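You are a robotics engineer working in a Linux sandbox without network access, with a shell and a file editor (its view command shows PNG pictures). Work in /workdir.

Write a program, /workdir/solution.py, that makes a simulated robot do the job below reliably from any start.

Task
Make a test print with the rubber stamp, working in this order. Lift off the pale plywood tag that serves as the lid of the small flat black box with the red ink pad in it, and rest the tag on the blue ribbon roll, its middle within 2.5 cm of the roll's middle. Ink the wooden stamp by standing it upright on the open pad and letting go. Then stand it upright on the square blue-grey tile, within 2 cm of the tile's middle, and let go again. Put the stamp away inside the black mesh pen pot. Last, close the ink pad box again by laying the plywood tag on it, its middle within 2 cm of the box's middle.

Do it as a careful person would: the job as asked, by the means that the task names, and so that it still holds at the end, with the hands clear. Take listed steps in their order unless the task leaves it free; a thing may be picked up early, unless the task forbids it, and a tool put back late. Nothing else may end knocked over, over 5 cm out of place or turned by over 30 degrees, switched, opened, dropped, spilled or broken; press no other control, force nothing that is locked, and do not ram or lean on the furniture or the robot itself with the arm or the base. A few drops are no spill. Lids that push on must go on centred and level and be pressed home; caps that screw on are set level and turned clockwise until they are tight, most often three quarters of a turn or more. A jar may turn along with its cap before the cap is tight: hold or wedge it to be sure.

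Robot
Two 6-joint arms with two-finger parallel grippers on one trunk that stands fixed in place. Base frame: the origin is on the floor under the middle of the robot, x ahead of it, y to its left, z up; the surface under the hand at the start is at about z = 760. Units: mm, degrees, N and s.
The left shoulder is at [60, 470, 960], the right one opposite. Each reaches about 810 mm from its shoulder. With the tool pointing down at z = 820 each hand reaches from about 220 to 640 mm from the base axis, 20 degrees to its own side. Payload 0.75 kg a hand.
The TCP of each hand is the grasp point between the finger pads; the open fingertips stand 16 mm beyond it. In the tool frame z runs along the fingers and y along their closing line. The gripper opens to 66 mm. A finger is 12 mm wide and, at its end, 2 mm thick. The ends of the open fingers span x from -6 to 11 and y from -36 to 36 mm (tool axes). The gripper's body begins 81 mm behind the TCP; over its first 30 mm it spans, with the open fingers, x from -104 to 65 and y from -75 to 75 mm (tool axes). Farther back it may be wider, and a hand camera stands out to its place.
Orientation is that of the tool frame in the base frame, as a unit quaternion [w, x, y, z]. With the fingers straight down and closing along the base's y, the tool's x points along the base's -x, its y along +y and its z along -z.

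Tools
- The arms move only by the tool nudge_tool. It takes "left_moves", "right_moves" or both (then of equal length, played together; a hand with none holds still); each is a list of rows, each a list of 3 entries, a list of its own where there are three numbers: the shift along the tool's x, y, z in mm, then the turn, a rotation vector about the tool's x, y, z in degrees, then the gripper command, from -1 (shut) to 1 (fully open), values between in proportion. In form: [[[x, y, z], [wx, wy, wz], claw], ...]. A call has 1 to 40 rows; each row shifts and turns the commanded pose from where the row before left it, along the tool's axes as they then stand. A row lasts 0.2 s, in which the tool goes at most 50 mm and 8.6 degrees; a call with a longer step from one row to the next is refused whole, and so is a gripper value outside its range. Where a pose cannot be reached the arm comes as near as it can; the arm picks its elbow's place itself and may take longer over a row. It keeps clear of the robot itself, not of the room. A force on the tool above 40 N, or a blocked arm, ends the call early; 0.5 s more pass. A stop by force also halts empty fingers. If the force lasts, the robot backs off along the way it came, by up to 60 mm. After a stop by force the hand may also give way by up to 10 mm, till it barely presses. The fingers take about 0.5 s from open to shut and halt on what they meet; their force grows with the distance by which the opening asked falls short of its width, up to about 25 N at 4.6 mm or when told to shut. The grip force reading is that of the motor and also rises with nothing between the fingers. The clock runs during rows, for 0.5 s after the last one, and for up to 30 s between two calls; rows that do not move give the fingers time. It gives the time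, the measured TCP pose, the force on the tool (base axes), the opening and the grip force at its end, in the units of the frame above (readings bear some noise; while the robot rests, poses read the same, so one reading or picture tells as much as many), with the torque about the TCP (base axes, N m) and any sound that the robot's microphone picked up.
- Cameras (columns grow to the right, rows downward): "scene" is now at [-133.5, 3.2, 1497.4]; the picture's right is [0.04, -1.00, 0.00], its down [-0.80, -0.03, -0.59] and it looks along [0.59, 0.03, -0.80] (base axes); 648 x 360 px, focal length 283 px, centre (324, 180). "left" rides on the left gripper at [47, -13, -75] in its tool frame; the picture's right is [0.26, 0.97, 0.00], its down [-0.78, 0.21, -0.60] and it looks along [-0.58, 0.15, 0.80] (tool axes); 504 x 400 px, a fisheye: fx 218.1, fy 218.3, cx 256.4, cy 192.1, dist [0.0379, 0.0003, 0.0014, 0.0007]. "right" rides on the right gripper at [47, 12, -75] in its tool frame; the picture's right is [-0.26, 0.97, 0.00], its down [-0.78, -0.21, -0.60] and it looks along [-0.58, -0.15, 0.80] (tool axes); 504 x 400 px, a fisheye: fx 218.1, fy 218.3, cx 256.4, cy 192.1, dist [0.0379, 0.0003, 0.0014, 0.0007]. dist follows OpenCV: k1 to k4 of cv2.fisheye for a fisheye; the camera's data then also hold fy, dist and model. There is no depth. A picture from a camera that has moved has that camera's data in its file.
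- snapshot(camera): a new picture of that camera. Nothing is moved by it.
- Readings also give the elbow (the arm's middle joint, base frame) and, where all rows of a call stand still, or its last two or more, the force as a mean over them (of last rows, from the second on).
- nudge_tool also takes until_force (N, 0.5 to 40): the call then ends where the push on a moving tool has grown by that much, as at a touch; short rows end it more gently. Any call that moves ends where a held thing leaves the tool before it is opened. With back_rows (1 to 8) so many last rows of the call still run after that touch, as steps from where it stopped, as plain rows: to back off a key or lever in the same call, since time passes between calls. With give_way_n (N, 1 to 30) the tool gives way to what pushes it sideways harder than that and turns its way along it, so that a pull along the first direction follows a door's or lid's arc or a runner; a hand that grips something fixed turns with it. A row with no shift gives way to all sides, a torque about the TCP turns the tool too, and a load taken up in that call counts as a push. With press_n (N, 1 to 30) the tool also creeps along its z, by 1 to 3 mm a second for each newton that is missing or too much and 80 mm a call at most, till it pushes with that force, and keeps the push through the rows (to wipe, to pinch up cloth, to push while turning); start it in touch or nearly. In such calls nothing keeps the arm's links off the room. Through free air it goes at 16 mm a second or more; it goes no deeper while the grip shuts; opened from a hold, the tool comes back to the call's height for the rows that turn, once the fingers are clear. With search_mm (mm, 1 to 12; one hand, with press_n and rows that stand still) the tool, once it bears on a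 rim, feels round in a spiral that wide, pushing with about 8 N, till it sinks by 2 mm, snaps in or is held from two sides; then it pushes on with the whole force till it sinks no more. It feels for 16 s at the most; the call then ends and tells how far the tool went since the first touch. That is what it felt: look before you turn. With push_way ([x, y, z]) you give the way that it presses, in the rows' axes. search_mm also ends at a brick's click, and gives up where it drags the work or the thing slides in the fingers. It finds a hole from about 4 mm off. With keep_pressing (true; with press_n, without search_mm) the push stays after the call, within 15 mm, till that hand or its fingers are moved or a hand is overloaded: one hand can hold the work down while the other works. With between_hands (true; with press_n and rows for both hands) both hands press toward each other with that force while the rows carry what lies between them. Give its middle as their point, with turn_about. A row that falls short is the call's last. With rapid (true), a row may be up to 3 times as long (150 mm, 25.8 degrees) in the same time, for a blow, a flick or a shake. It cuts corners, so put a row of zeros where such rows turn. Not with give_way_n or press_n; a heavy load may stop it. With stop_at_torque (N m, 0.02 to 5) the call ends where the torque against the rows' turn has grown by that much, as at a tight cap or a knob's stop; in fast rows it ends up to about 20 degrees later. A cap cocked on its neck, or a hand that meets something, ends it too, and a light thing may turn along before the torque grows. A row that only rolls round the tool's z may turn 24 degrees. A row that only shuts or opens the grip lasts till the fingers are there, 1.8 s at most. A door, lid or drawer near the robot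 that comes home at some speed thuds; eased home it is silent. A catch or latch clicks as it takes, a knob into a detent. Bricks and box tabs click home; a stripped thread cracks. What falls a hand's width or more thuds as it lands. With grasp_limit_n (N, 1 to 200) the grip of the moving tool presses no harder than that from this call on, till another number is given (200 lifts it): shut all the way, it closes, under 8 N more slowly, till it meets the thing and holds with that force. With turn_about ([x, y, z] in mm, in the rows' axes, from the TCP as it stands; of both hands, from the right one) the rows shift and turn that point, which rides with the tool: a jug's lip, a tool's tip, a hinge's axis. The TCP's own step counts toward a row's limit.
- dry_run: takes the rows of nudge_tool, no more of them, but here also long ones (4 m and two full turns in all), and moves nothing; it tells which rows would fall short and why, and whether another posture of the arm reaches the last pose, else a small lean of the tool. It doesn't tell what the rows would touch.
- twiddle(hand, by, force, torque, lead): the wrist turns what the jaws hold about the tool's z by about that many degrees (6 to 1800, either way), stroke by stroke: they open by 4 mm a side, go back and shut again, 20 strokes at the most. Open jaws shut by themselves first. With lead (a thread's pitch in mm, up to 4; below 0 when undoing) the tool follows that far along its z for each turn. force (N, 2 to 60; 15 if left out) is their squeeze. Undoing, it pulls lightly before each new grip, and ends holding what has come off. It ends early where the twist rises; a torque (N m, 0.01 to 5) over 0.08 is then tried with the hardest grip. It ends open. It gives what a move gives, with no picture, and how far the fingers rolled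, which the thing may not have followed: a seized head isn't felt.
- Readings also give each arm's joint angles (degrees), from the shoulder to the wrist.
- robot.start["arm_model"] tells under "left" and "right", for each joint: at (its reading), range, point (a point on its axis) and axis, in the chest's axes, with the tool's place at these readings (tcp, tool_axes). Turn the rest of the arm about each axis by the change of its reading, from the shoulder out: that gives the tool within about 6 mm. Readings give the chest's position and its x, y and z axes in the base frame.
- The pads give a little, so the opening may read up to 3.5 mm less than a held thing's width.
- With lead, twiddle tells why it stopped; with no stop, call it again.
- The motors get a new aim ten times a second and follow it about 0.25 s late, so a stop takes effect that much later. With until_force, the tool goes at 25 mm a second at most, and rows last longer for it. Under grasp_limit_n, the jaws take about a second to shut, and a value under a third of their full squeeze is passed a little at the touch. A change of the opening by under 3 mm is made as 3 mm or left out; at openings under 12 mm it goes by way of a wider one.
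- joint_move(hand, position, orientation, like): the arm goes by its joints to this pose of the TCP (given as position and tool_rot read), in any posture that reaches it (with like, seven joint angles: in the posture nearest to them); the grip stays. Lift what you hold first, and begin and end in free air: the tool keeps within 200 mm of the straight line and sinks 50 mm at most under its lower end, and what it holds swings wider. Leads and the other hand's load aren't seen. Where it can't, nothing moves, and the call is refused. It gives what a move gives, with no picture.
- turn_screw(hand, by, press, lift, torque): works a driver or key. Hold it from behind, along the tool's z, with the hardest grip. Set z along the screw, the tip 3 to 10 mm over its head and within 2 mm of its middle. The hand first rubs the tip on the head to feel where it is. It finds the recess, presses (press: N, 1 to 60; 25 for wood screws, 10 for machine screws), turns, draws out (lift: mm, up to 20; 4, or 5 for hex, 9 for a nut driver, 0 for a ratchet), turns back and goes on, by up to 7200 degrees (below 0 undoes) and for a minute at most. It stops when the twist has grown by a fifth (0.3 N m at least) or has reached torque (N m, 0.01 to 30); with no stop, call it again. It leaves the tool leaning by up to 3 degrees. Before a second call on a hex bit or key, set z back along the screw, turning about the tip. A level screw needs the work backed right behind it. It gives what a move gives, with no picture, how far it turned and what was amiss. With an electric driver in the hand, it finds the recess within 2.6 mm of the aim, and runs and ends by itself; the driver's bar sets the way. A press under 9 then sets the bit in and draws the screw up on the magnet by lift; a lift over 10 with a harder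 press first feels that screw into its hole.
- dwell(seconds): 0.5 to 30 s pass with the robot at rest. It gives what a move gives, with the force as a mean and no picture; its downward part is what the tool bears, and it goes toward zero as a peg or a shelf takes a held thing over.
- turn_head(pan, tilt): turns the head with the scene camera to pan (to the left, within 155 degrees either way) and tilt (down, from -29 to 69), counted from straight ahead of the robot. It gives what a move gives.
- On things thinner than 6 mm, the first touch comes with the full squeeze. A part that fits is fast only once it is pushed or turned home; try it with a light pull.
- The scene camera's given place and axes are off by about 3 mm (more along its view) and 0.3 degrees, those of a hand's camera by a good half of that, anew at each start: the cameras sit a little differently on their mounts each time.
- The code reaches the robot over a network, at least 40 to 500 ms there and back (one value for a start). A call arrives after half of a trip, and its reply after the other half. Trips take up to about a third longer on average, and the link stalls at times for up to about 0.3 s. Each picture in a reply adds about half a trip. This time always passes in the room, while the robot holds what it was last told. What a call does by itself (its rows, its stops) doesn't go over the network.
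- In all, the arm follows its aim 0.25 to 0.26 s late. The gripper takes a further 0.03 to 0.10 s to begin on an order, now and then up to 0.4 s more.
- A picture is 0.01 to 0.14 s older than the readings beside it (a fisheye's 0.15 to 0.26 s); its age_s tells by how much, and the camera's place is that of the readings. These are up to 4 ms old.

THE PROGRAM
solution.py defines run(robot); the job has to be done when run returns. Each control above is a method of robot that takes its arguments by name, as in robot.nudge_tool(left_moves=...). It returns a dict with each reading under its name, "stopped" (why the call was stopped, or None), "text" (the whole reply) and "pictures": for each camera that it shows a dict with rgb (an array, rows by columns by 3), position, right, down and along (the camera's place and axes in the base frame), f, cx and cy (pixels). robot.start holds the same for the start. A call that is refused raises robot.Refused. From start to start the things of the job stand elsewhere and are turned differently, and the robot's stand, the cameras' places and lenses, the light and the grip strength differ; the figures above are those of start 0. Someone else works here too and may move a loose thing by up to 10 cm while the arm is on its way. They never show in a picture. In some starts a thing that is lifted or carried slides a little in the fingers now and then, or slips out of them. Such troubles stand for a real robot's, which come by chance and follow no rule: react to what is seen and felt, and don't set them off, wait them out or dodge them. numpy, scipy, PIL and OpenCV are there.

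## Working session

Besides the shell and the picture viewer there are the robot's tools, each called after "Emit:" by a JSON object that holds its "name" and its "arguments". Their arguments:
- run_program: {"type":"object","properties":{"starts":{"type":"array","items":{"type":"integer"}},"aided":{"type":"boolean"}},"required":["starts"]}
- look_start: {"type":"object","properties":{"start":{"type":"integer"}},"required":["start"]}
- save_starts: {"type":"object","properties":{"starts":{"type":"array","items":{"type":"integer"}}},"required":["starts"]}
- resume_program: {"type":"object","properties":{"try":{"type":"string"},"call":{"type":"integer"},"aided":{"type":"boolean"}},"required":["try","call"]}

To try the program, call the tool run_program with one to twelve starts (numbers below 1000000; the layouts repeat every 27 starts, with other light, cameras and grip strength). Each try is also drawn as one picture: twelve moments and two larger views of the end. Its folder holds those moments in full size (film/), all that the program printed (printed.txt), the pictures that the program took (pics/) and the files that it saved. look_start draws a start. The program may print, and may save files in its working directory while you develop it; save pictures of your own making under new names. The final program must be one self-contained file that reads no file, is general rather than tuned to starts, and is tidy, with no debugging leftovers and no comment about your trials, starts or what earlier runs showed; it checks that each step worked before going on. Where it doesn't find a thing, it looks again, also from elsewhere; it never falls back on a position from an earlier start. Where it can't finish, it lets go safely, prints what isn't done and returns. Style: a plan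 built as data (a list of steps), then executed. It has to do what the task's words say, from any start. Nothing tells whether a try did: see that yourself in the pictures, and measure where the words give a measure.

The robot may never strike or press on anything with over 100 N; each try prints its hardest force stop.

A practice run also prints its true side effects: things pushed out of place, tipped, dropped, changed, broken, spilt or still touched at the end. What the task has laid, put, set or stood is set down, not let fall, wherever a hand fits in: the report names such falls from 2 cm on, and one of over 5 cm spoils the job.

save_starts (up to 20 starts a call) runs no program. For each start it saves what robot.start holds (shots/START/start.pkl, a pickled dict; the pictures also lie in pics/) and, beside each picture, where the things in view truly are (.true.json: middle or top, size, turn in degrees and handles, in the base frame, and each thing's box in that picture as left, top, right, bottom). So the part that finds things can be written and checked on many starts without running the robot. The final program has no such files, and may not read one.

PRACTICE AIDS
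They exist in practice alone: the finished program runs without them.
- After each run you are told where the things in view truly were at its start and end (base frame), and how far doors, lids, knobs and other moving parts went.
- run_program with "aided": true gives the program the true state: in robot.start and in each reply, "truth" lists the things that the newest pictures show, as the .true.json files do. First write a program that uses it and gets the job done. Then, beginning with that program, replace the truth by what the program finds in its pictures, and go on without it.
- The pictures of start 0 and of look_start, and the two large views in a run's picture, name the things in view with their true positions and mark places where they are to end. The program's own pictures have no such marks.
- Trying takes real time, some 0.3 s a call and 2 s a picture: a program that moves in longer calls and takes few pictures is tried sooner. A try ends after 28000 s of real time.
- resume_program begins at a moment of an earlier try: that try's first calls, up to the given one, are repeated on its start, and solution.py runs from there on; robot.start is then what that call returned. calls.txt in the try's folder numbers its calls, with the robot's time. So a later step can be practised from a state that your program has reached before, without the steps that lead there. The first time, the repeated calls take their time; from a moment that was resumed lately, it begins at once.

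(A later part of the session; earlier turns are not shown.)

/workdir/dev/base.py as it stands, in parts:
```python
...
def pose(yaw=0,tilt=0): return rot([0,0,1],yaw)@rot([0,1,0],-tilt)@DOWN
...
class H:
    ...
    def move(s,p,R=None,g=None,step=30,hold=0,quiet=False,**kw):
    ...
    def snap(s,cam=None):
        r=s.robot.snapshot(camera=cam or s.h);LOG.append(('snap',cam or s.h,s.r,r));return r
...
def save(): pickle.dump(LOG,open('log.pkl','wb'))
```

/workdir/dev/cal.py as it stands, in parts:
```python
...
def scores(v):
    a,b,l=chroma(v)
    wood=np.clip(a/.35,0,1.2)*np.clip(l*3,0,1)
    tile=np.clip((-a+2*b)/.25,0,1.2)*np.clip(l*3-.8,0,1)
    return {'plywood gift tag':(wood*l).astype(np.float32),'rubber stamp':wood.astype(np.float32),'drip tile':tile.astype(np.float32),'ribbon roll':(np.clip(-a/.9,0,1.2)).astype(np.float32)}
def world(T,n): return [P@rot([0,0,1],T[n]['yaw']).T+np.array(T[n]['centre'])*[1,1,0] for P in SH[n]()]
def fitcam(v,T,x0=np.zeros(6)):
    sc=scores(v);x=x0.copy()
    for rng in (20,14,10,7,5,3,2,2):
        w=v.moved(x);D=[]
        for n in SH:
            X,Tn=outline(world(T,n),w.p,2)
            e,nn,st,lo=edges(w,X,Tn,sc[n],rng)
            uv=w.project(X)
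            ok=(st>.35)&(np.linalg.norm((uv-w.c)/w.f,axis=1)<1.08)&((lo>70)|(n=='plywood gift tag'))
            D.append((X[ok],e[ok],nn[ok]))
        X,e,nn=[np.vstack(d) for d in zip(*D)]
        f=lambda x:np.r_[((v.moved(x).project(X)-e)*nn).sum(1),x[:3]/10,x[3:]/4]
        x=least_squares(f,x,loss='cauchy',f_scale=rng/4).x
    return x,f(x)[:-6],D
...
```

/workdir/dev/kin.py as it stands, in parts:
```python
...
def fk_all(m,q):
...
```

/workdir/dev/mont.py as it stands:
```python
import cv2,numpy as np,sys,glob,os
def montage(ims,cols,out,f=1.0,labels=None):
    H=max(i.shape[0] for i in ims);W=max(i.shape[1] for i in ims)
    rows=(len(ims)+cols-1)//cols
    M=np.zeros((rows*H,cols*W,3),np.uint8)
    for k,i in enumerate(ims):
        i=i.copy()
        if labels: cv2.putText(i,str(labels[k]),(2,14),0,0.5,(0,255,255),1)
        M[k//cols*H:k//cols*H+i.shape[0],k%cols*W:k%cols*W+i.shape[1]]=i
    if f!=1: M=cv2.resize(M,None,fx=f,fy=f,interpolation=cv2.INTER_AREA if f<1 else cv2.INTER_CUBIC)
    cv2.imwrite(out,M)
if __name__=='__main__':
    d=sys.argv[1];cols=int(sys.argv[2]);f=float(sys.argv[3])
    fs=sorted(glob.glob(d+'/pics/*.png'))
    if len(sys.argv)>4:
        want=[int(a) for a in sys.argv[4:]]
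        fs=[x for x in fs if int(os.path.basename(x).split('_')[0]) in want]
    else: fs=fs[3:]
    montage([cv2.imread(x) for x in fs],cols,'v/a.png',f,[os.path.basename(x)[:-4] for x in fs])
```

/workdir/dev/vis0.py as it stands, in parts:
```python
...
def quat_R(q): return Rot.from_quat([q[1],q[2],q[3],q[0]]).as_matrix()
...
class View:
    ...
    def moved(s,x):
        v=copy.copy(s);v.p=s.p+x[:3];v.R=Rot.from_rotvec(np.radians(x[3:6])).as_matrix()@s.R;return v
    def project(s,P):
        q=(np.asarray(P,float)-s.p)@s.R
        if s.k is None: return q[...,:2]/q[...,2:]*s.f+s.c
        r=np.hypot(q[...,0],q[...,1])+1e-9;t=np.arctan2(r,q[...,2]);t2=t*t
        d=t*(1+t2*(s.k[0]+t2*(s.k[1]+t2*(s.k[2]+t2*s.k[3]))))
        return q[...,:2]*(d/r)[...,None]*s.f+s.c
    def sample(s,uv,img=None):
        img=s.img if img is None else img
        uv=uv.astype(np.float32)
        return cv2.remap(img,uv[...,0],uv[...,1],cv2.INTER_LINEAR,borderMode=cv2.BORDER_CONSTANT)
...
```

View /workdir/v/a.png

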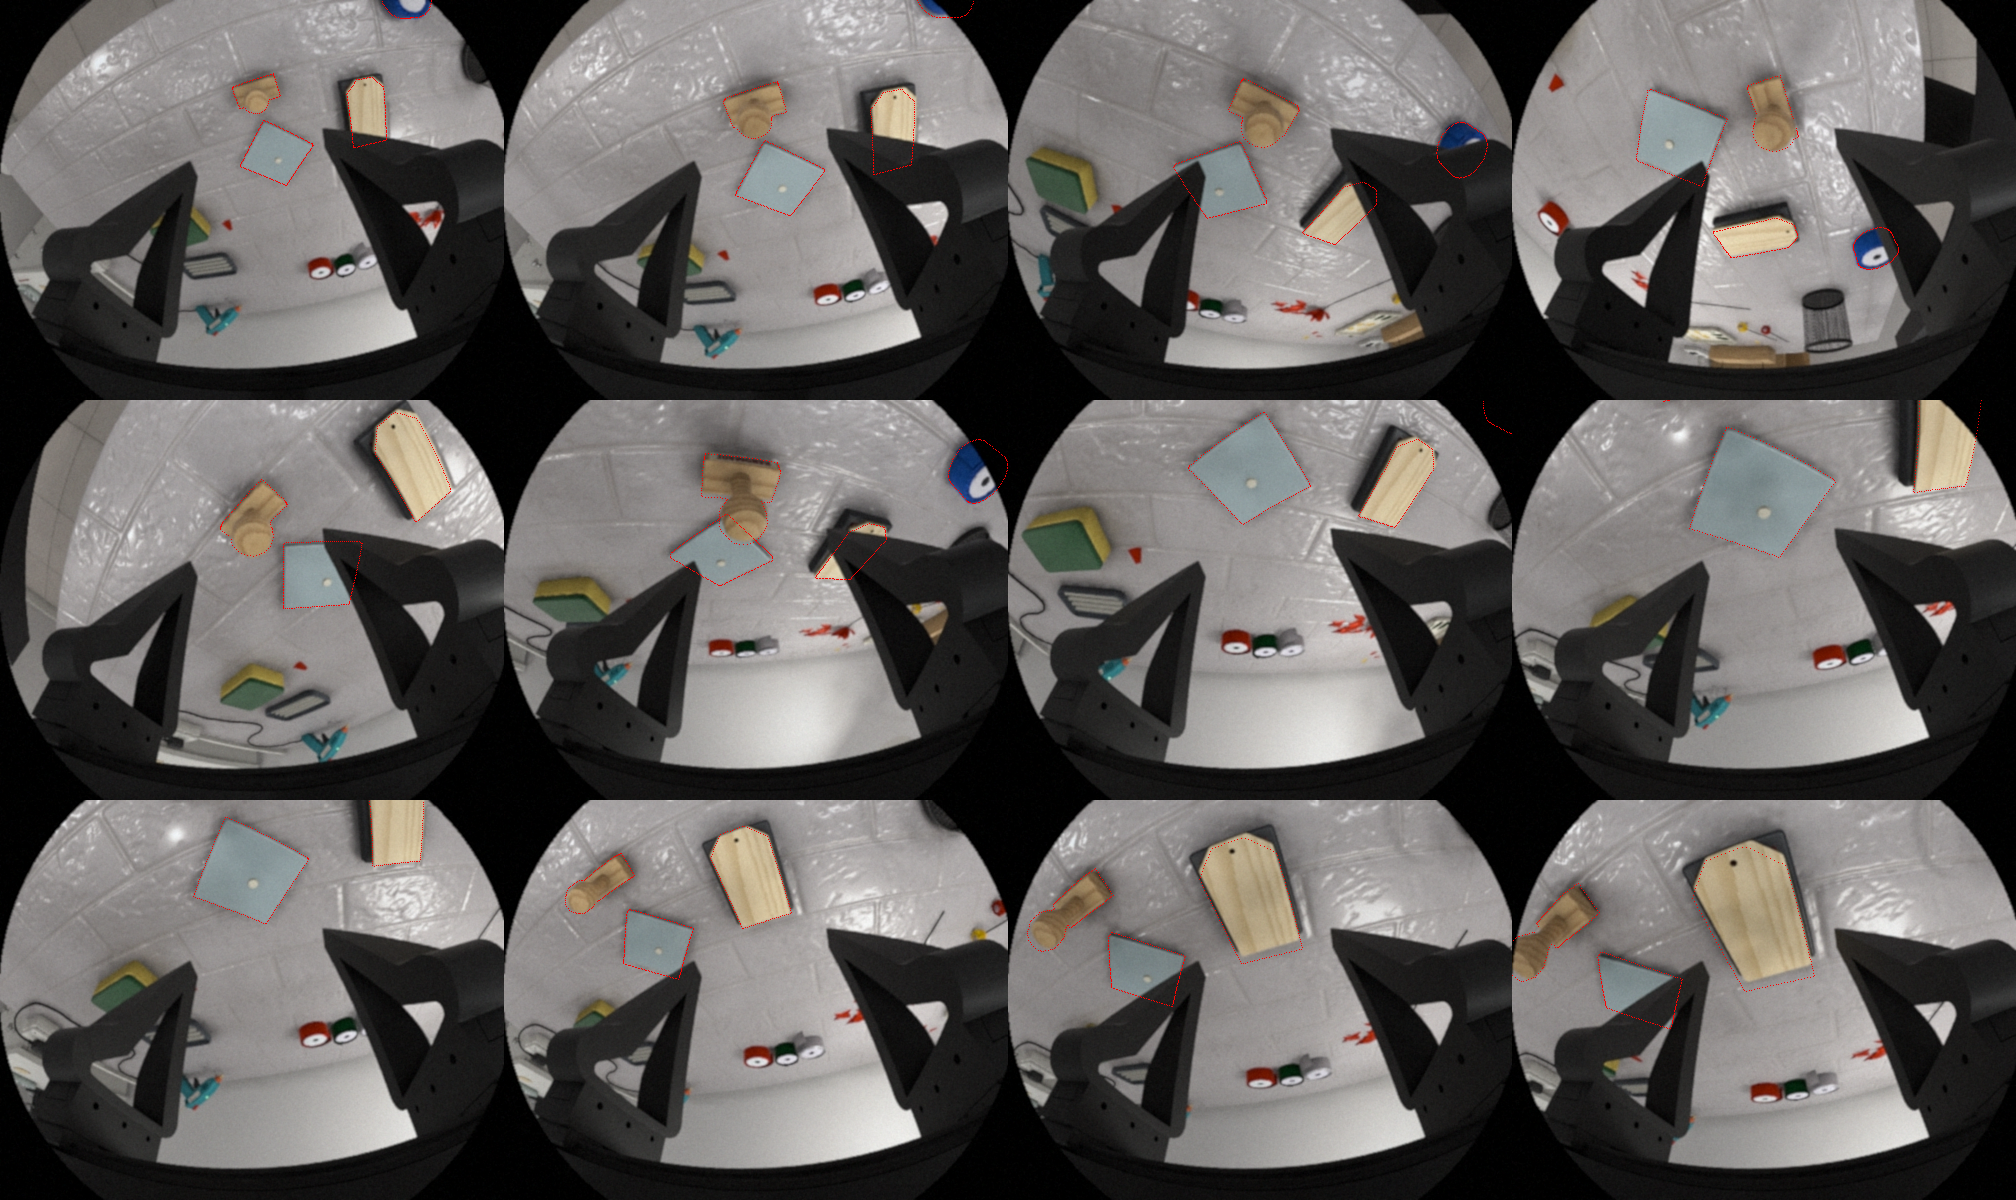

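```bash
cd /workdir; cat >> dev/vis0.py <<'E'
def edges2(v,X,Tn,score,rng):
    uv=v.project(X);t=v.project(X+Tn*.2)-uv;t/=np.linalg.norm(t,axis=1)[:,None]+1e-12
    n=np.c_[t[:,1],-t[:,0]]
    s=np.arange(-rng-2,rng+2.01,.5)
    prof=v.sample(uv[:,None]+s[None,:,None]*n[:,None],score)
    gr=(prof[:,:-8]+prof[:,1:-7]+prof[:,2:-6]-prof[:,6:-2]-prof[:,7:-1]-prof[:,8:])/3
    ss=s[4:-4];k=np.argmax(gr*np.exp(-(ss/(rng*1.5+1))**2),1);i=np.arange(len(k))
    off=ss[k];st=gr[i,k]
    s=np.arange(-3,3.01,.5)
    for _ in range(3):
        c=v.sample(uv[:,None]+(off[:,None]+s)[...,None]*n[:,None])
        cin,cout=c[:,:3].mean(1),c[:,-3:].mean(1);w=cin-cout
        tt=((c[:,3:-3]-cout[:,None])*w[:,None]).sum(2)/((w*w).sum(1)[:,None]+1)
        off=off+np.clip((tt.mean(1)-.5)*3.5,-.8,.8)
    return uv+off[:,None]*n,n,st,cout.mean(1)
E
sed -i 's/e,nn,st,lo=edges(w/e,nn,st,lo=edges2(w/; s/(wood\*l).astype/(np.clip(a\/.25,0,1)*np.clip(l*2-.8,0,1)).astype/' dev/cal.py
python3 dev/cal.py 004_start17 004_start8 | cut -c1-140 | awk 'NR<=27'
cat > dev/t1.py <<'E'
import sys;sys.path.insert(0,'dev')
from cal import *
out=pickle.load(open('v/cal_004_start17.pkl','rb'))
ims=[]
def ortho(v,c,z,half,res):
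    g=np.arange(-half,half,res);X,Y=np.meshgrid(g,g)
    im=v.sample(v.project(np.dstack([c[0]+X,c[1]+Y,np.full_like(X,z)])));return (255*(im/255)**.7)[...,::-1].astype(np.uint8).copy()
def grid(im,half,res):
    for a in np.arange(-half,half,10):
        k=int((a+half)/res);im[k,::4]=(255,0,0);im[::4,k]=(255,0,0)
    return im
for k,n,z in ((11,'ink pad',778),(14,'ribbon roll',785),(7,'drip tile',766),(19,'pen pot',858),(19,'pen pot',763)):
    h,r,shot,x,dp,T=out[k];v=View(shot).moved(x)
    ims.append(grid(ortho(v,T[n]['centre'],z,60,.2),60,.2))
h,r,shot,x,dp,T=out[15];v=View(shot).moved(x);c=np.array(T['rubber stamp']['centre'])
d=(c-v.p)[:2];d/=np.linalg.norm(d);g=np.arange(-60,60,.2);X,Z=np.meshgrid(g,g)
im=v.sample(v.project(np.dstack([c[0]-X*d[1],c[1]+X*d[0],790-Z])))[...,::-1].astype(np.uint8).copy();ims.append(grid(im,60,.2))
montage(ims,3,'v/a.png')
E
python3 dev/t1.py
```

```text
r [ 332. -210.  952.] q [ 44.   7. 103.   0.  71.  43.] dTCP [-0.7  3.   3.2] rot [ 1.5  2.5 -1.8] [50, 156, 114, 93] 0.34
r [ 335. -205.  886.] q [ 44.  12. 109.   0.  58.  43.] dTCP [-0.8  1.8  2.3] rot [ 1.3  2.3 -2.4] [35, 154, 94, 93] 0.36
r [ 334. -205.  865.] q [ 44.  14. 110.   0.  54.  -1.] dTCP [ 1.3 -0.5  2.5] rot [ 2.3  3.8 -2.6] [106, 41, 30, 94] 0.39
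r [ 333. -206.  862.] q [ 44.  15. 111.   0.  54. -46.] dTCP [-1.4 -0.9  1.9] rot [ 1.6  2.4 -2.6] [118, 147, 114, 88] 0.3
r [ 333. -206.  862.] q [ 44.  15. 111.   0.  54.  74.] dTCP [-0.8  3.6  7.2] rot [ 0.6  3.6 -3.9] [66, 68, 0, 92] 0.44
r [ 332. -206.  854.] q [ 48.   6. 129. -20.  23.  35.] dTCP [ 2.2 -3.4 -0.2] rot [ 1.1  1.8 -3.5] [28, 116, 114, 114] 0.55
r [ 584. -225.  883.] q [24. 40. 65.  2. 60. -6.] dTCP [-5.  -4.5  4. ] rot [ 3.9  0.2 -1.2] [0, 155, 0, 0] 0.15
r [ 586. -226.  834.] q [27. 44. 67. -8. 55. 31.] dTCP [-1.6 -1.9  3.1] rot [ 2.3  1.1 -1.8] [0, 155, 0, 0] 0.18
r [ 579. -229.  872.] q [27. 42. 63. -7. 64. 30.] dTCP [-3.2 -1.4  2.1] rot [ 2.6  1.1 -1.3] [0, 156, 0, 0] 0.16
r [431. -49. 901.] q [51. 41. 58. -8. 74. 53.] dTCP [ 1.5 -0.8 -1.3] rot [ 1.1  2.9 -1.2] [131, 49, 0, 59] 0.21
r [430. -48. 857.] q [52. 43. 63. -8. 67. 54.] dTCP [ 0.9 -1.1 -1.5] rot [ 1.2  2.8 -1.4] [131, 59, 0, 26] 0.25
r [431. -47. 825.] q [52. 46. 64. -9. 63. 55.] dTCP [-0.5 -2.2  0.2] rot [ 1.9  1.7 -2.2] [124, 92, 0, 0] 0.29
r [428. -52. 831.] q [ 54.  42.  71. -18.  58.  63.] dTCP [ 0.  -3.8 -2.3] rot [ 1.5  2.1 -2. ] [127, 60, 0, 0] 0.19
r [302. -48. 887.] q [60. 32. 78. -0. 72. 60.] dTCP [-1.2 -0.2  2.6] rot [ 1.3  2.8 -1.9] [131, 155, 114, 65] 0.32
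r [303. -45. 845.] q [60. 34. 82. -0. 64. 60.] dTCP [-1.1 -0.8  2.4] rot [ 1.4  2.6 -2.3] [131, 152, 114, 50] 0.43
r [299. -50. 881.] q [60. 32. 78. -0. 72. 20.] dTCP [-1.8 -0.7  2.4] rot [ 1.2  3.  -1.7] [131, 12, 114, 118] 0.3
l [376. 158. 983.] q [44. 17. 81.  0. 81. 44.] dTCP [ 4.3 -0.9  1.5] rot [ 3.1 -2.2 -2.9] [130, 0, 49, 0] 0.21
l [378. 156. 909.] q [44. 21. 90.  0. 68. 44.] dTCP [-14.3 -77.9 185.2] rot [33.9 -0.8 -3.8] [131, 0, 0, 0] 0.14
l [372. 157. 913.] q [45. 21. 89.  0. 71.  0.] dTCP [ 5.   1.  -1.7] rot [ 1.6 -1.6 -3. ] [85, 147, 20, 112] 0.39
l [375. 155. 915.] q [ 45.  11. 107.   0.  43.  -0.] dTCP [ 3.7 -1.7 -0.4] rot [ 2.3 -2.5 -3.4] [67, 149, 110, 0] 0.34
l [300. -50. 934.] q [65. 53. 30. -0. 97. 65.] dTCP [ 3.8  3.4 -0.6] rot [ 1.  -2.3 -2. ] [131, 61, 113, 114] 0.27
l [301. -52. 855.] q [65. 53. 44. -0. 82. 65.] dTCP [ 3.5  2.9 -0.9] rot [ 0.9 -2.2 -2.6] [131, 67, 109, 51] 0.34
l [301. -52. 838.] q [65. 54. 46. -0. 79. 36.] dTCP [ 4.8  1.2 -1.5] rot [ 1.  -2.4 -2.9] [131, 155, 112, 3] 0.35
l [300. -48. 923.] q [65. 53. 31. -0. 97. 65.] dTCP [ 3.6  2.7 -0.8] rot [ 1.1 -2.2 -2.1] [131, 59, 114, 113] 0.28
l [348. -49. 934.] q [ 63.  60.  16.  -7. 100.  62.] dTCP [ 3.3  3.8 -0.3] rot [ 1.3 -2.2 -1.7] [131, 12, 65, 105] 0.26
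l [334. -45. 838.] q [64. 55. 44. -7. 79. 66.] dTCP [3.9 1.9 0.5] rot [ 0.9 -2.3 -2.7] [131, 28, 79, 33] 0.28
l [350. -48. 933.] q [ 63.  60.  17.  -7. 100.  62.] dTCP [ 3.1  3.6 -0.2] rot [ 1.4 -2.2 -1.8] [131, 9, 64, 100] 0.24
```

View /workdir/v/a.png

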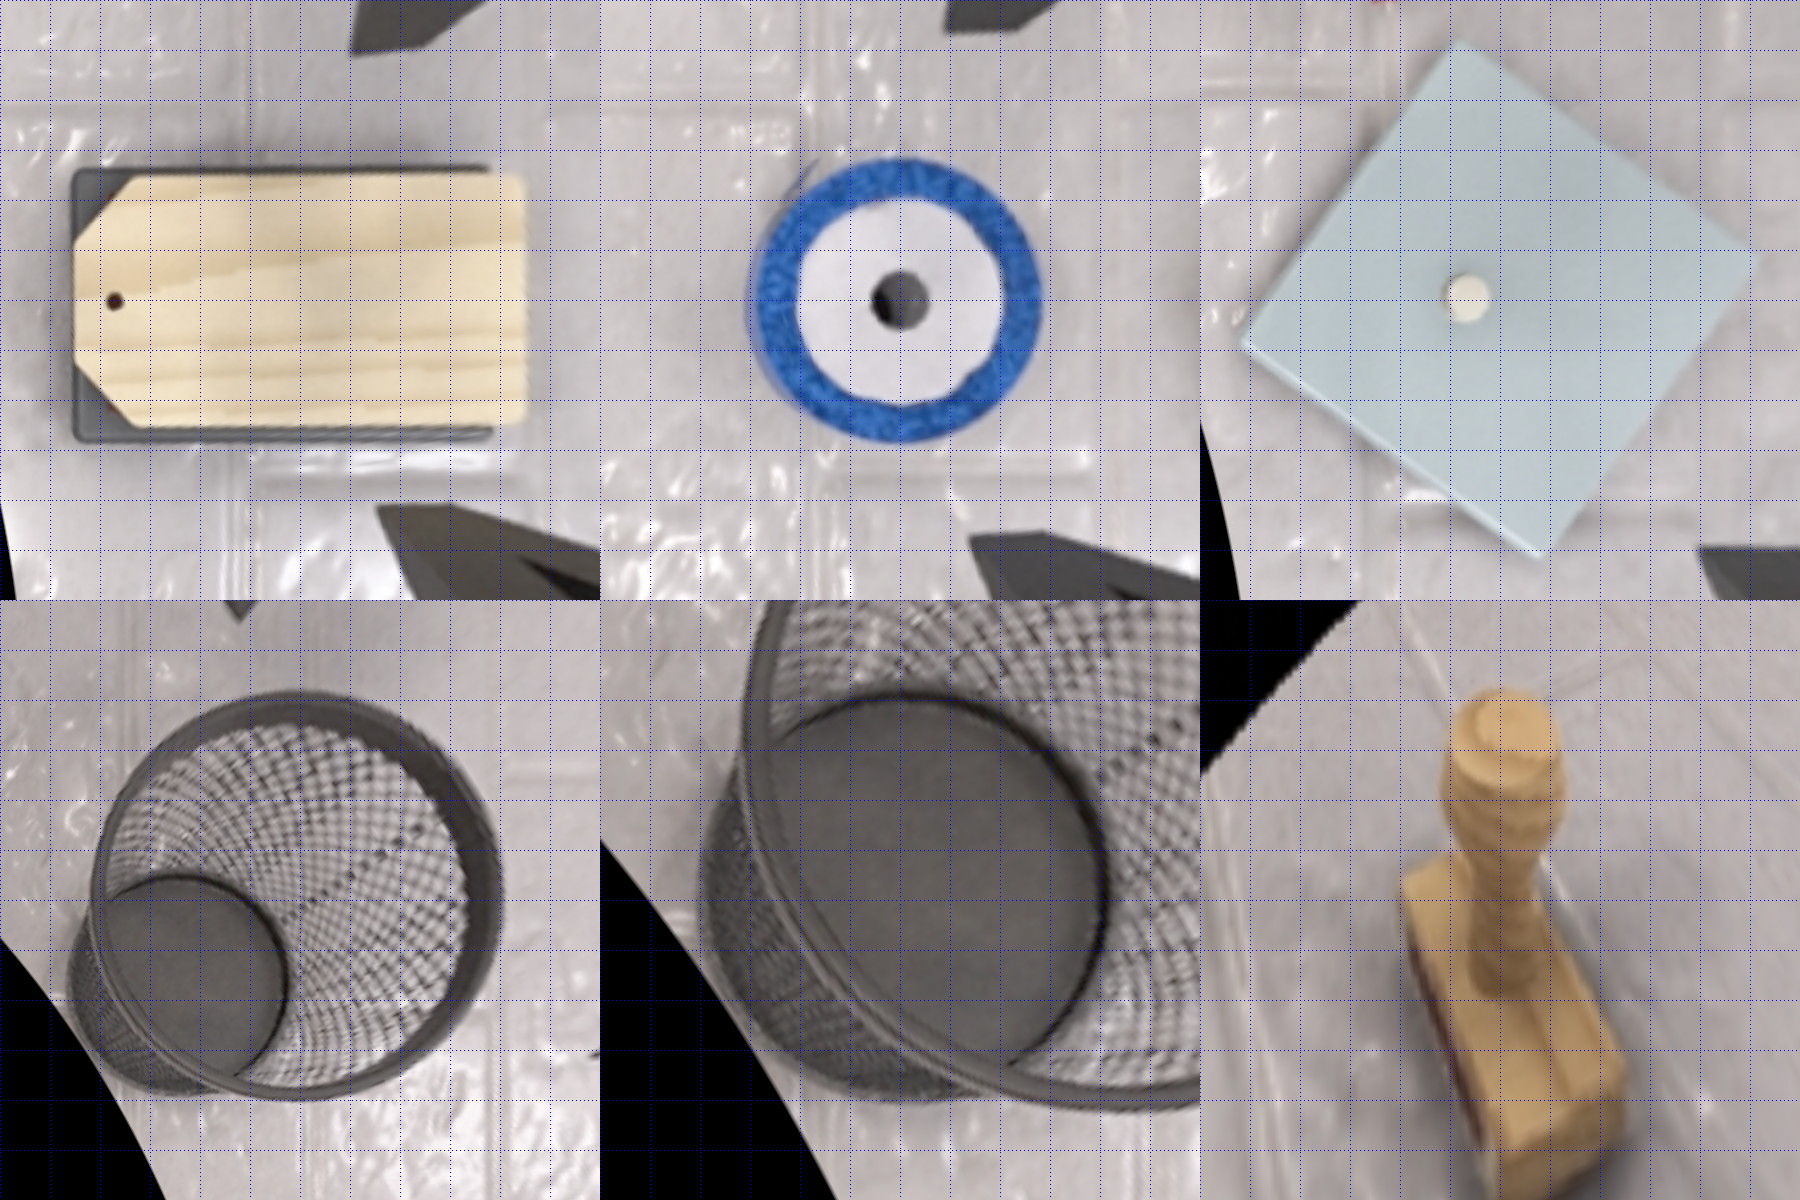

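```bash
cd /workdir; cat > dev/t2.py <<'E'
import sys;sys.path.insert(0,'dev')
from vis0 import *
from kin import fk_all
J=[0,1,3,4,5,6]
def ik(m,p,R,q):
    q=np.array(q,float)
    for _ in range(30):
        P,RR,pts,axs=fk_all(m,q)
        e=np.r_[p-P,200*Rot.from_matrix(R@RR.T).as_rotvec()]
        Jm=np.array([np.r_[np.cross(axs[j],P-pts[j]),200*axs[j]] for j in J]).T
        q[J]+=np.degrees(np.linalg.solve(Jm.T@Jm+1*np.eye(6),Jm.T@e))
    return q
for d in ('004_start8','004_start17'):
    st=pickle.load(open(f"shots/{d.split('start')[1]}/start.pkl",'rb'))
    LOG=pickle.load(open(f'runs/{d}/log.pkl','rb'));prev={h:np.array(st[h+'_joint angles']) for h in ('left','right')}
    n=0
    for e in LOG:
        if e[0]!='move': continue
        _,h,p,R,r=e;m=st['arm_model'][h];q=np.array(r[h+'_joint angles'])
        qc=ik(m,p,R,q);qm=ik(m,np.array(r[h+'_position']),quat_R(r[h+'_tool_rot']),q)
        n+=1
        if n<18 and h=='right' or n>20 and n<26: print(h[0],'moved',(q-prev[h])[J].round(0),'lag',(qc-qm)[J].round(2),'ik-read',np.abs(qm-q).max().round(2))
        prev[h]=q
E
python3 dev/t2.py
cat > dev/t3.py <<'E'
import sys;sys.path.insert(0,'dev')
from vis0 import *
from mont import montage
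ims=[]
for s in range(6):
    st=pickle.load(open(f"shots/{s}/start.pkl",'rb'))
    for h in ('right',):
        v=View(st['pictures'][h]);p=np.array(st[h+'_position']);R=quat_R(st[h+'_tool_rot'])
        for sg in (-1,1):
            c=v.project(p+R@[0,sg*33,12]).round().astype(int);c=(180,170) if sg<0 else (330,138)
            im=cv2.resize((255*(v.rgb[c[1]-20:c[1]+20,c[0]-20:c[0]+20,::-1]/255)**.6).astype(np.uint8),None,fx=8,fy=8,interpolation=cv2.INTER_CUBIC)
            for P,col in (([-6,33,16],(0,0,255)),([6,33,16],(0,255,0)),([-6,35,16],(255,0,0)),([0,33,0],(0,255,255))):
                u=(v.project(p+R@(np.array(P)*[1,sg,1]))-c+20+.5)*8-.5
                cv2.circle(im,tuple(u.round().astype(int).tolist()),3,col,-1)
            ims.append(im)
montage(ims,6,'v/a.png')
E
python3 dev/t3.py
```

```text
r moved [-20. -29.  44.   0. -15. -19.] lag [-0.27 -0.23  0.09 -0.33 -0.1  -0.46] ik-read 0.06
r moved [ 24.  42. -33.  -0. -10.  24.] lag [-0.02  0.92 -0.72 -0.18  0.12 -0.09] ik-read 0.03
r moved [  0.   6.   6.   0. -12.   0.] lag [-0.06  0.34  0.47 -0.11 -0.08 -0.12] ik-read 0.06
r moved [  0.   2.   2.  -0.  -3. -45.] lag [-0.08  0.59  0.38  0.16 -0.28 -0.5 ] ik-read 0.15
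r moved [  0.   0.   0.  -0.  -0. -45.] lag [-0.03  0.27  0.24  0.12 -0.05 -0.09] ik-read 0.06
r moved [  0.   0.   0.   0.  -0. 120.] lag [-0.03  0.04  0.22  0.09  0.05 -0.21] ik-read 0.04
r moved [  3.  -9.  20. -16. -33. -43.] lag [-0.15 -1.39  0.7  -0.02 -0.46 -0.26] ik-read 0.18
r moved [-10.  10. -26.  14.  22. -22.] lag [-0.37  0.43 -0.37  0.44  0.19 -0.82] ik-read 0.32
r moved [  3.   6.  -0. -10.  -2.  39.] lag [ 0.04  0.38 -0.26 -0.24 -0.05  0.44] ik-read 0.15
r moved [ 0. -4. -4.  2. 10. -3.] lag [ 0.07 -1.8  -0.2  -0.03  0.32  0.12] ik-read 0.11
r moved [ 12.  14. -29.   3.  18.   9.] lag [ 0.23  0.25 -0.4   0.16  0.3   0.04] ik-read 0.12
r moved [ 0.  3.  3. -0. -7.  1.] lag [ 0.13  0.09  0.79  0.01 -0.4  -0.02] ik-read 0.07
r moved [ 0.  2.  2. -0. -4.  1.] lag [ 0.12  0.2   0.6   0.02 -0.32 -0.04] ik-read 0.05
r moved [  3.  -3.   6. -10.  -5.   8.] lag [ 0.26 -2.34  1.06 -0.37 -0.72  0.49] ik-read 0.12
r moved [ 11.   1. -19.  18.  25.   2.] lag [ 0.19  0.03  0.06  0.68  0.1  -0.12] ik-read 0.07
r moved [ 0.  3.  6.  0. -9.  0.] lag [ 0.17  0.47  0.    0.65  0.08 -0.12] ik-read 0.13
l moved [  0.   5.   8.   0. -13.   0.] lag [-0.04  0.96  0.03 -0.48  0.05  0.15] ik-read 0.15
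l moved [  0.  -0.  -1.  -0.   3. -45.] lag [-0.05 -0.53 -0.54 -0.2  -0.08  0.2 ] ik-read 0.1
l moved [ -0. -10.  17.   1. -27.  -1.] lag [-0.22 -1.12  0.45 -0.12 -0.82  0.14] ik-read 0.1
l moved [ 20.  20. -38.  -2.  36.  66.] lag [-0.12  0.68 -0.23  0.2  -0.08 -0.05] ik-read 0.04
l moved [  0.   5.   7.   0. -12.   0.] lag [-0.16  1.13  0.07  0.21 -0.33 -0.12] ik-read 0.12
r moved [-30. -28.  42.   0. -14. -30.] lag [ 0.12 -0.63 -0.05 -0.37 -0.04  0.16] ik-read 0.08
r moved [ 24.  34. -21.   0. -13.  24.] lag [ 0.43  0.61 -0.37 -0.43 -0.17  0.68] ik-read 0.13
r moved [  0.   6.   6.   0. -12.   0.] lag [ 0.18  0.68  0.42 -0.4  -0.3   0.51] ik-read 0.07
r moved [  0.   2.   2.  -0.  -4. -44.] lag [-0.03  0.59  0.16 -0.16  0.17 -0.02] ik-read 0.09
r moved [  0.   0.   0.   0.  -0. -45.] lag [-0.02  0.46 -0.15 -0.15  0.38 -0.34] ik-read 0.05
r moved [  0.   0.  -0.  -0.   0. 120.] lag [-0.09  0.3   0.09 -0.02 -0.14  0.02] ik-read 0.15
r moved [  4.  -8.  19. -20. -32. -39.] lag [-0.31 -1.32  0.54  0.27 -0.33 -0.68] ik-read 0.12
r moved [-24.  33. -64.  22.  38. -42.] lag [-0.29 -0.02  0.55 -0.46 -0.57 -0.2 ] ik-read 0.11
r moved [  3.   4.   2. -10.  -5.  37.] lag [-0.06  0.39 -0.   -0.59  0.35  0.1 ] ik-read 0.1
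r moved [ 0. -2. -4.  0.  9. -1.] lag [-0.14 -2.14 -1.12 -0.3   0.77 -0.28] ik-read 0.2
r moved [24. -1. -5. -1. 10. 24.] lag [-0.02 -0.11  0.42  0.   -0.16  0.01] ik-read 0.04
r moved [ 0.  2.  5. -0. -7.  1.] lag [-0.12  0.55  0.34 -0.04 -0.35 -0.14] ik-read 0.1
r moved [ 0.  3.  1. -0. -4.  1.] lag [-0.16  0.15  0.72  0.04 -0.42 -0.2 ] ik-read 0.21
r moved [  3.  -4.   7. -10.  -6.   8.] lag [ 0.14 -2.23  0.68 -0.66 -0.4   0.41] ik-read 0.06
r moved [  6. -11.   6.  18.  14.  -2.] lag [ 0.04 -2.17  1.01  0.3  -0.26 -0.17] ik-read 0.06
r moved [ 0.  2.  4.  0. -9.  0.] lag [-0.08  0.    1.12  0.3  -0.44 -0.21] ik-read 0.05
l moved [  0.   4.   9.  -0. -13.   0.] lag [ 0.43  0.62  0.77 -0.27 -0.51  0.53] ik-read 0.11
l moved [  0.   0.  -1.  -0.   3. -44.] lag [-0.01 -0.75 -0.25 -0.09 -0.08 -0.46] ik-read 0.11
l moved [ -0. -10.  18.   0. -28.  -0.] lag [ 0.06 -1.09  0.6  -0.27 -0.37  0.19] ik-read 0.13
l moved [ 20.  42. -77.  -0.  54.  66.] lag [-0.16 -0.36  1.5   0.31 -1.   -0.12] ik-read 0.07
l moved [  0.   0.  14.   0. -15.   0.] lag [-0.16 -0.17  1.37  0.28 -0.7  -0.19] ik-read 0.03
```

View /workdir/v/a.png

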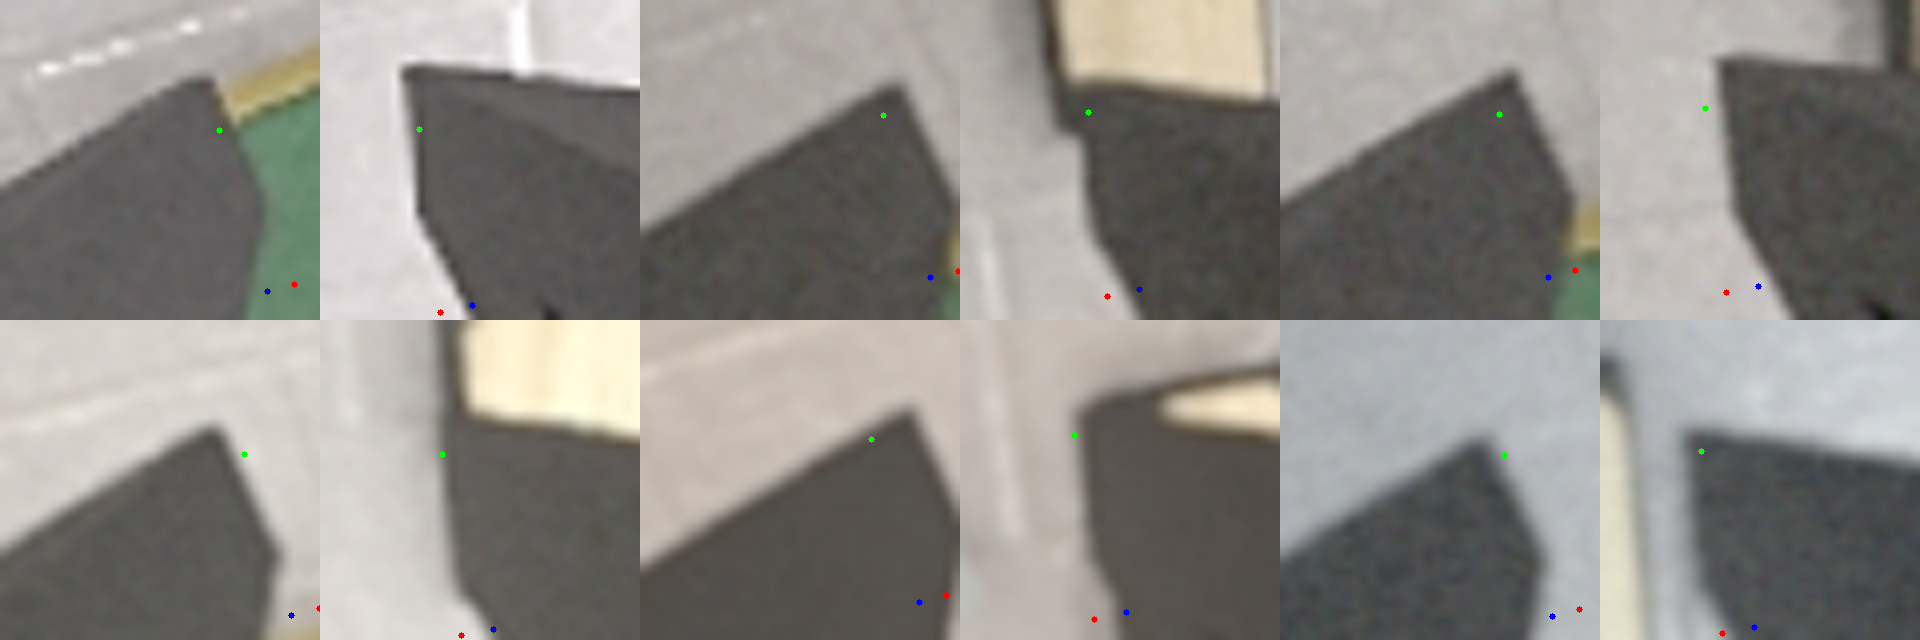

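```bash
cd /workdir; cat dev/base.py - > solution.py <<'E'
def run(robot):
    L,R=H(robot,'left'),H(robot,'right')
    L.move([260,400,1020],pose(0));R.move([330,-420,900],pose(0))
    for gap in (66,50,38,26,14,0):
        R.move(R.p,g=gap/33-1,hold=4);R.snap()
    R.move([330,-400,1000],g=26/33-1)
    R.move([380,-90,930],pose(90,0))
    L.move([380,260,900],pose(-90,35))
    L.move([380,70,890],pose(-90,45),hold=2);L.snap()
    R.move([380,-90,930],pose(0,0),hold=2);L.snap()
    R.move([380,-90,930],pose(-90,0),hold=2);L.snap()
    L.snap('scene')
    L.move([380,260,900],pose(-90,35))
    L.move([260,400,1020],pose(0));R.move([330,-420,1000],pose(0))
    L.move([400,400,900],pose(0))
    for gap in (66,50,38,26,14,0):
        L.move(L.p,g=gap/33-1,hold=4);L.snap()
    save()
E
```

```text
(no output)
```

Emit:
{"name": "run_program", "arguments": {"starts": [15]}}

```text
start 15: the program ran to its end; ended at 70 s after 40 calls; force stops 0; side effects: none; picture: runs/005_start15/film.png
truly, at the start (base frame, mm): plywood gift tag middle [430.0, 50.0, 776.0], turned 0.0 degrees; ribbon roll middle [309.0, 88.0, 772.0], turned 63.0 degrees; rubber stamp middle [362.0, -133.0, 792.0], turned -90.0 degrees; ink pad middle [430.0, 50.0, 767.0], turned 0.0 degrees; drip tile middle [533.0, 4.0, 763.0], turned -86.0 degrees; pen pot middle [432.0, 315.0, 809.0], turned -56.0 degrees; ribbon end middle [303.0, 115.0, 773.0], its own corners [[322.0, 114.0, 760.0], [285.0, 111.0, 760.0], [285.0, 111.0, 785.0], [322.0, 114.0, 785.0]], 16% lying open; ribbon offcut middle [576.0, -198.0, 761.0], its own corners [[560.0, -188.0, 762.0], [566.0, -208.0, 762.0], [590.0, -203.0, 761.0], [588.0, -195.0, 761.0]], 100% lying open; sponge middle [545.0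, -280.0, 776.0]; ribbon flower middle [618.0, 244.0, 775.0], turned -90.0 degrees; flower heart middle [526.0, 479.0, 766.0], turned -7.0 degrees; flower heart middle [566.0, 448.0, 766.0], turned 0.0 degrees; ribbon petal middle [675.0, 161.0, 762.0], its own corners [[674.0, 173.0, 761.0], [667.0, 156.0, 762.0], [678.0, 153.0, 761.0], [684.0, 166.0, 761.0]], 100% lying open; lamp head middle [762.0, 337.0, 1133.0], turned to 0.0 degrees (shut 0.0, open 55.0); glued petal middle [695.0, 246.0, 773.0], its own corners [[683.0, 228.0, 767.0], [710.0, 255.0, 773.0], [692.0, 251.0, 780.0], [681.0, 238.0, 776.0]], 81% lying open; ribbon petal middle [697.0, 165.0, 762.0], its own corners [[684.0, 171.0, 760.0], [695.0, 155.0, 762.0], [708.0, 159.0, 766.0], [695.0, 178.0, 763.0]], 100% lying open
truly, at the end (base frame, mm): plywood gift tag middle [430.0, 50.0, 776.0], turned 0.0 degrees; ribbon roll middle [309.0, 88.0, 772.0], turned 63.0 degrees; rubber stamp middle [362.0, -133.0, 792.0], turned -90.0 degrees; ink pad middle [430.0, 50.0, 767.0], turned 0.0 degrees; drip tile middle [533.0, 4.0, 763.0], turned -86.0 degrees; pen pot middle [432.0, 315.0, 809.0], turned -56.0 degrees; flower heart middle [526.0, 479.0, 766.0], turned -7.0 degrees; flower heart middle [566.0, 448.0, 766.0], turned 0.0 degrees; ribbon flower middle [618.0, 244.0, 775.0], turned -90.0 degrees; ribbon end middle [303.0, 115.0, 773.0], its own corners [[322.0, 114.0, 760.0], [285.0, 111.0, 760.0], [285.0, 111.0, 785.0], [322.0, 114.0, 785.0]], 16% lying open; sponge middle [545.0, -280.0, 776.0]; glued petal middle [695.0, 246.0, 773.0], its own corners [[683.0, 228.0, 767.0], [710.0, 255.0, 773.0], [692.0, 251.0, 780.0], [681.0, 238.0, 776.0]], 81% lying open; glued petal middle [687.0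, 200.0, 774.0], its own corners [[680.0, 209.0, 776.0], [688.0, 188.0, 782.0], [695.0, 187.0, 773.0], [689.0, 213.0, 765.0]], 74% lying open; petal tray middle [745.0, 450.0, 768.0], turned -90.0 degrees; glued petal middle [717.0, 236.0, 767.0], its own corners [[691.0, 236.0, 765.0], [733.0, 227.0, 772.0], [727.0, 244.0, 770.0], [708.0, 247.0, 766.0]], 100% lying open; ribbon petal middle [754.0, 471.0, 766.0], its own corners [[763.0, 461.0, 765.0], [757.0, 484.0, 765.0], [744.0, 481.0, 765.0], [749.0, 461.0, 765.0]], 100% lying open
truly, parts that move: lamp head turns from 0 (shut) to 55 (open) degrees: 0 at the start, 0 to 0 on the way, 0 at the end
p 66.0 0.0 None
r t 7.5 at [ 330.4 -417.6  898.8] dp [ 0.4  2.4 -1.2] dR [0.69 0.46 0.  ] F [10.8, 2.1, -0.6] gap 66.0 0.0 None
r t 10.1 at [ 330.3 -417.7  898.5] dp [ 0.3  2.3 -1.5] dR [0.92 0.34 0.11] F [11.0, 4.2, -0.7] gap 50.0 0.0 None
r t 12.7 at [ 329.9 -418.3  898.7] dp [-0.1  1.7 -1.3] dR [0.8  0.46 0.11] F [3.2, -1.4, -4.3] gap 38.0 0.0 None
r t 15.4 at [ 329.9 -417.9  898.6] dp [-0.1  2.1 -1.4] dR [0.92 0.34 0.23] F [10.6, 4.1, 0.2] gap 26.0 0.1 None
r t 18.1 at [ 329.5 -418.5  898.6] dp [-0.5  1.5 -1.4] dR [0.8  0.34 0.34] F [3.9, 0.4, -3.1] gap 14.0 0.0 None
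r t 20.7 at [ 329.5 -417.8  898.8] dp [-0.5  2.2 -1.2] dR [1.03 0.46 0.11] F [0.7, 1.0, -4.3] gap 0.0 25.8 None
r t 23.0 at [ 329.7 -401.4  995.2] dp [-0.3 -1.4 -4.8] dR [0.46 1.03 0.11] F [-0.4, -1.1, -8.4] gap 26.0 0.0 None
r t 26.6 at [378.8 -92.  932.9] dp [-1.2 -2.   2.9] dR [ 0.32 -0.   -0.65] F [-12.6, -15.6, -4.5] gap 26.0 0.0 None
l t 30.2 at [377.5 260.2 902.5] dp [-2.5  0.2  2.5] dR [-0.31 -0.54  0.17] F [-11.0, 1.0, 1.3] gap 66.0 0.1 None
l t 33.0 at [380.2  71.6 893.7] dp [0.2 1.6 3.7] dR [-0.08 -0.19 -0.45] F [-8.5, 10.1, 3.9] gap 66.0 0.0 None
r t 37.4 at [378.9 -89.8 932.7] dp [-1.1  0.2  2.7] dR [0.34 0.   0.23] F [-2.6, -2.1, 1.2] gap 26.0 0.0 None
r t 41.8 at [379.6 -89.5 932.5] dp [-0.4  0.5  2.5] dR [ 0.32 -0.16  0.49] F [-2.1, -3.4, 0.9] gap 26.0 0.1 None
l t 45.2 at [380.7 258.1 896.4] dp [ 0.7 -1.9 -3.6] dR [-0.49  0.72 -0.14] F [12.1, -5.3, -5.8] gap 66.0 0.1 None
l t 48.9 at [ 259.2  398.8 1014.5] dp [-0.8 -1.2 -5.5] dR [-0.23  0.57 -0.46] F [0.8, -2.1, -8.7] gap 66.0 0.1 None
r t 52.4 at [ 333.2 -419.3  998.2] dp [ 3.2  0.7 -1.8] dR [ 0.8   0.11 -0.11] F [12.6, 3.8, 1.4] gap 26.0 0.0 None
l t 54.7 at [396.5 399.4 901.5] dp [-3.5 -0.6  1.5] dR [-0.46  0.11 -0.11] F [-11.9, 1.7, 0.5] gap 66.0 0.0 None
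l t 56.5 at [398.  399.3 901.1] dp [-2.  -0.7  1.1] dR [-0.46  0.   -0.11] F [-10.9, -0.1, 1.7] gap 66.0 0.1 None
l t 59.2 at [399.4 398.8 901.4] dp [-0.6 -1.2  1.4] dR [-0.69 -0.34 -0.11] F [-4.0, -0.3, 3.0] gap 50.0 0.1 None
l t 61.9 at [399.5 399.  901.5] dp [-0.5 -1.   1.5] dR [-0.69 -0.34 -0.11] F [-8.3, 1.9, -0.5] gap 38.0 0.1 None
l t 64.3 at [399.9 399.1 901.6] dp [-0.1 -0.9  1.6] dR [-0.57 -0.34 -0.11] F [-8.5, 1.0, 0.9] gap 26.0 0.0 None
l t 66.8 at [400.1 399.2 901.6] dp [ 0.1 -0.8  1.6] dR [-0.57 -0.34 -0.23] F [-8.9, 2.0, 1.7] gap 14.0 0.1 None
l t 69.5 at [400.3 399.3 901.6] dp [ 0.3 -0.7  1.6] dR [-0.57 -0.34 -0.23] F [-4.3, 0.7, 1.0] gap 0.0 25.6 None
```

```bash
cd /workdir; cat > dev/t4.py <<'E'
import sys;sys.path.insert(0,'dev')
from vis0 import *
from mont import montage
LOG=[e for e in pickle.load(open('runs/005_start15/log.pkl','rb')) if e[0]=='snap']
ims=[]
for k in (3,5,6,7,8,12):
    e=LOG[k];v=View(e[3]['pictures'][e[1]])
    if k in (6,7,8):
        # rectify on the vertical plane through the right TCP, from the read poses
        g=np.arange(-110,110,1/2.8);X,Z=np.meshgrid(g,g);c=np.array(e[2]['right_position'])
        im=v.sample(v.project(np.dstack([c[0]+X,np.full_like(X,c[1]),c[2]+70-Z])))
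        im=(255*(im/255)**.5)[...,::-1].astype(np.uint8).copy()
        for a in np.arange(-110,110,10):
            kk=int((a+110)*2.8);im[kk,::4]=(255,0,0);im[::4,kk]=(255,0,0)
        ims.append(im)
    else: ims.append(cv2.resize((255*(v.img/255)**.6)[...,::-1].astype(np.uint8),None,fx=1.22,fy=1.22))
montage([ims[i] for i in (2,3,4,0,1,5)],3,'v/a.png')
E
python3 dev/t4.py
```

```text
(no output)
```

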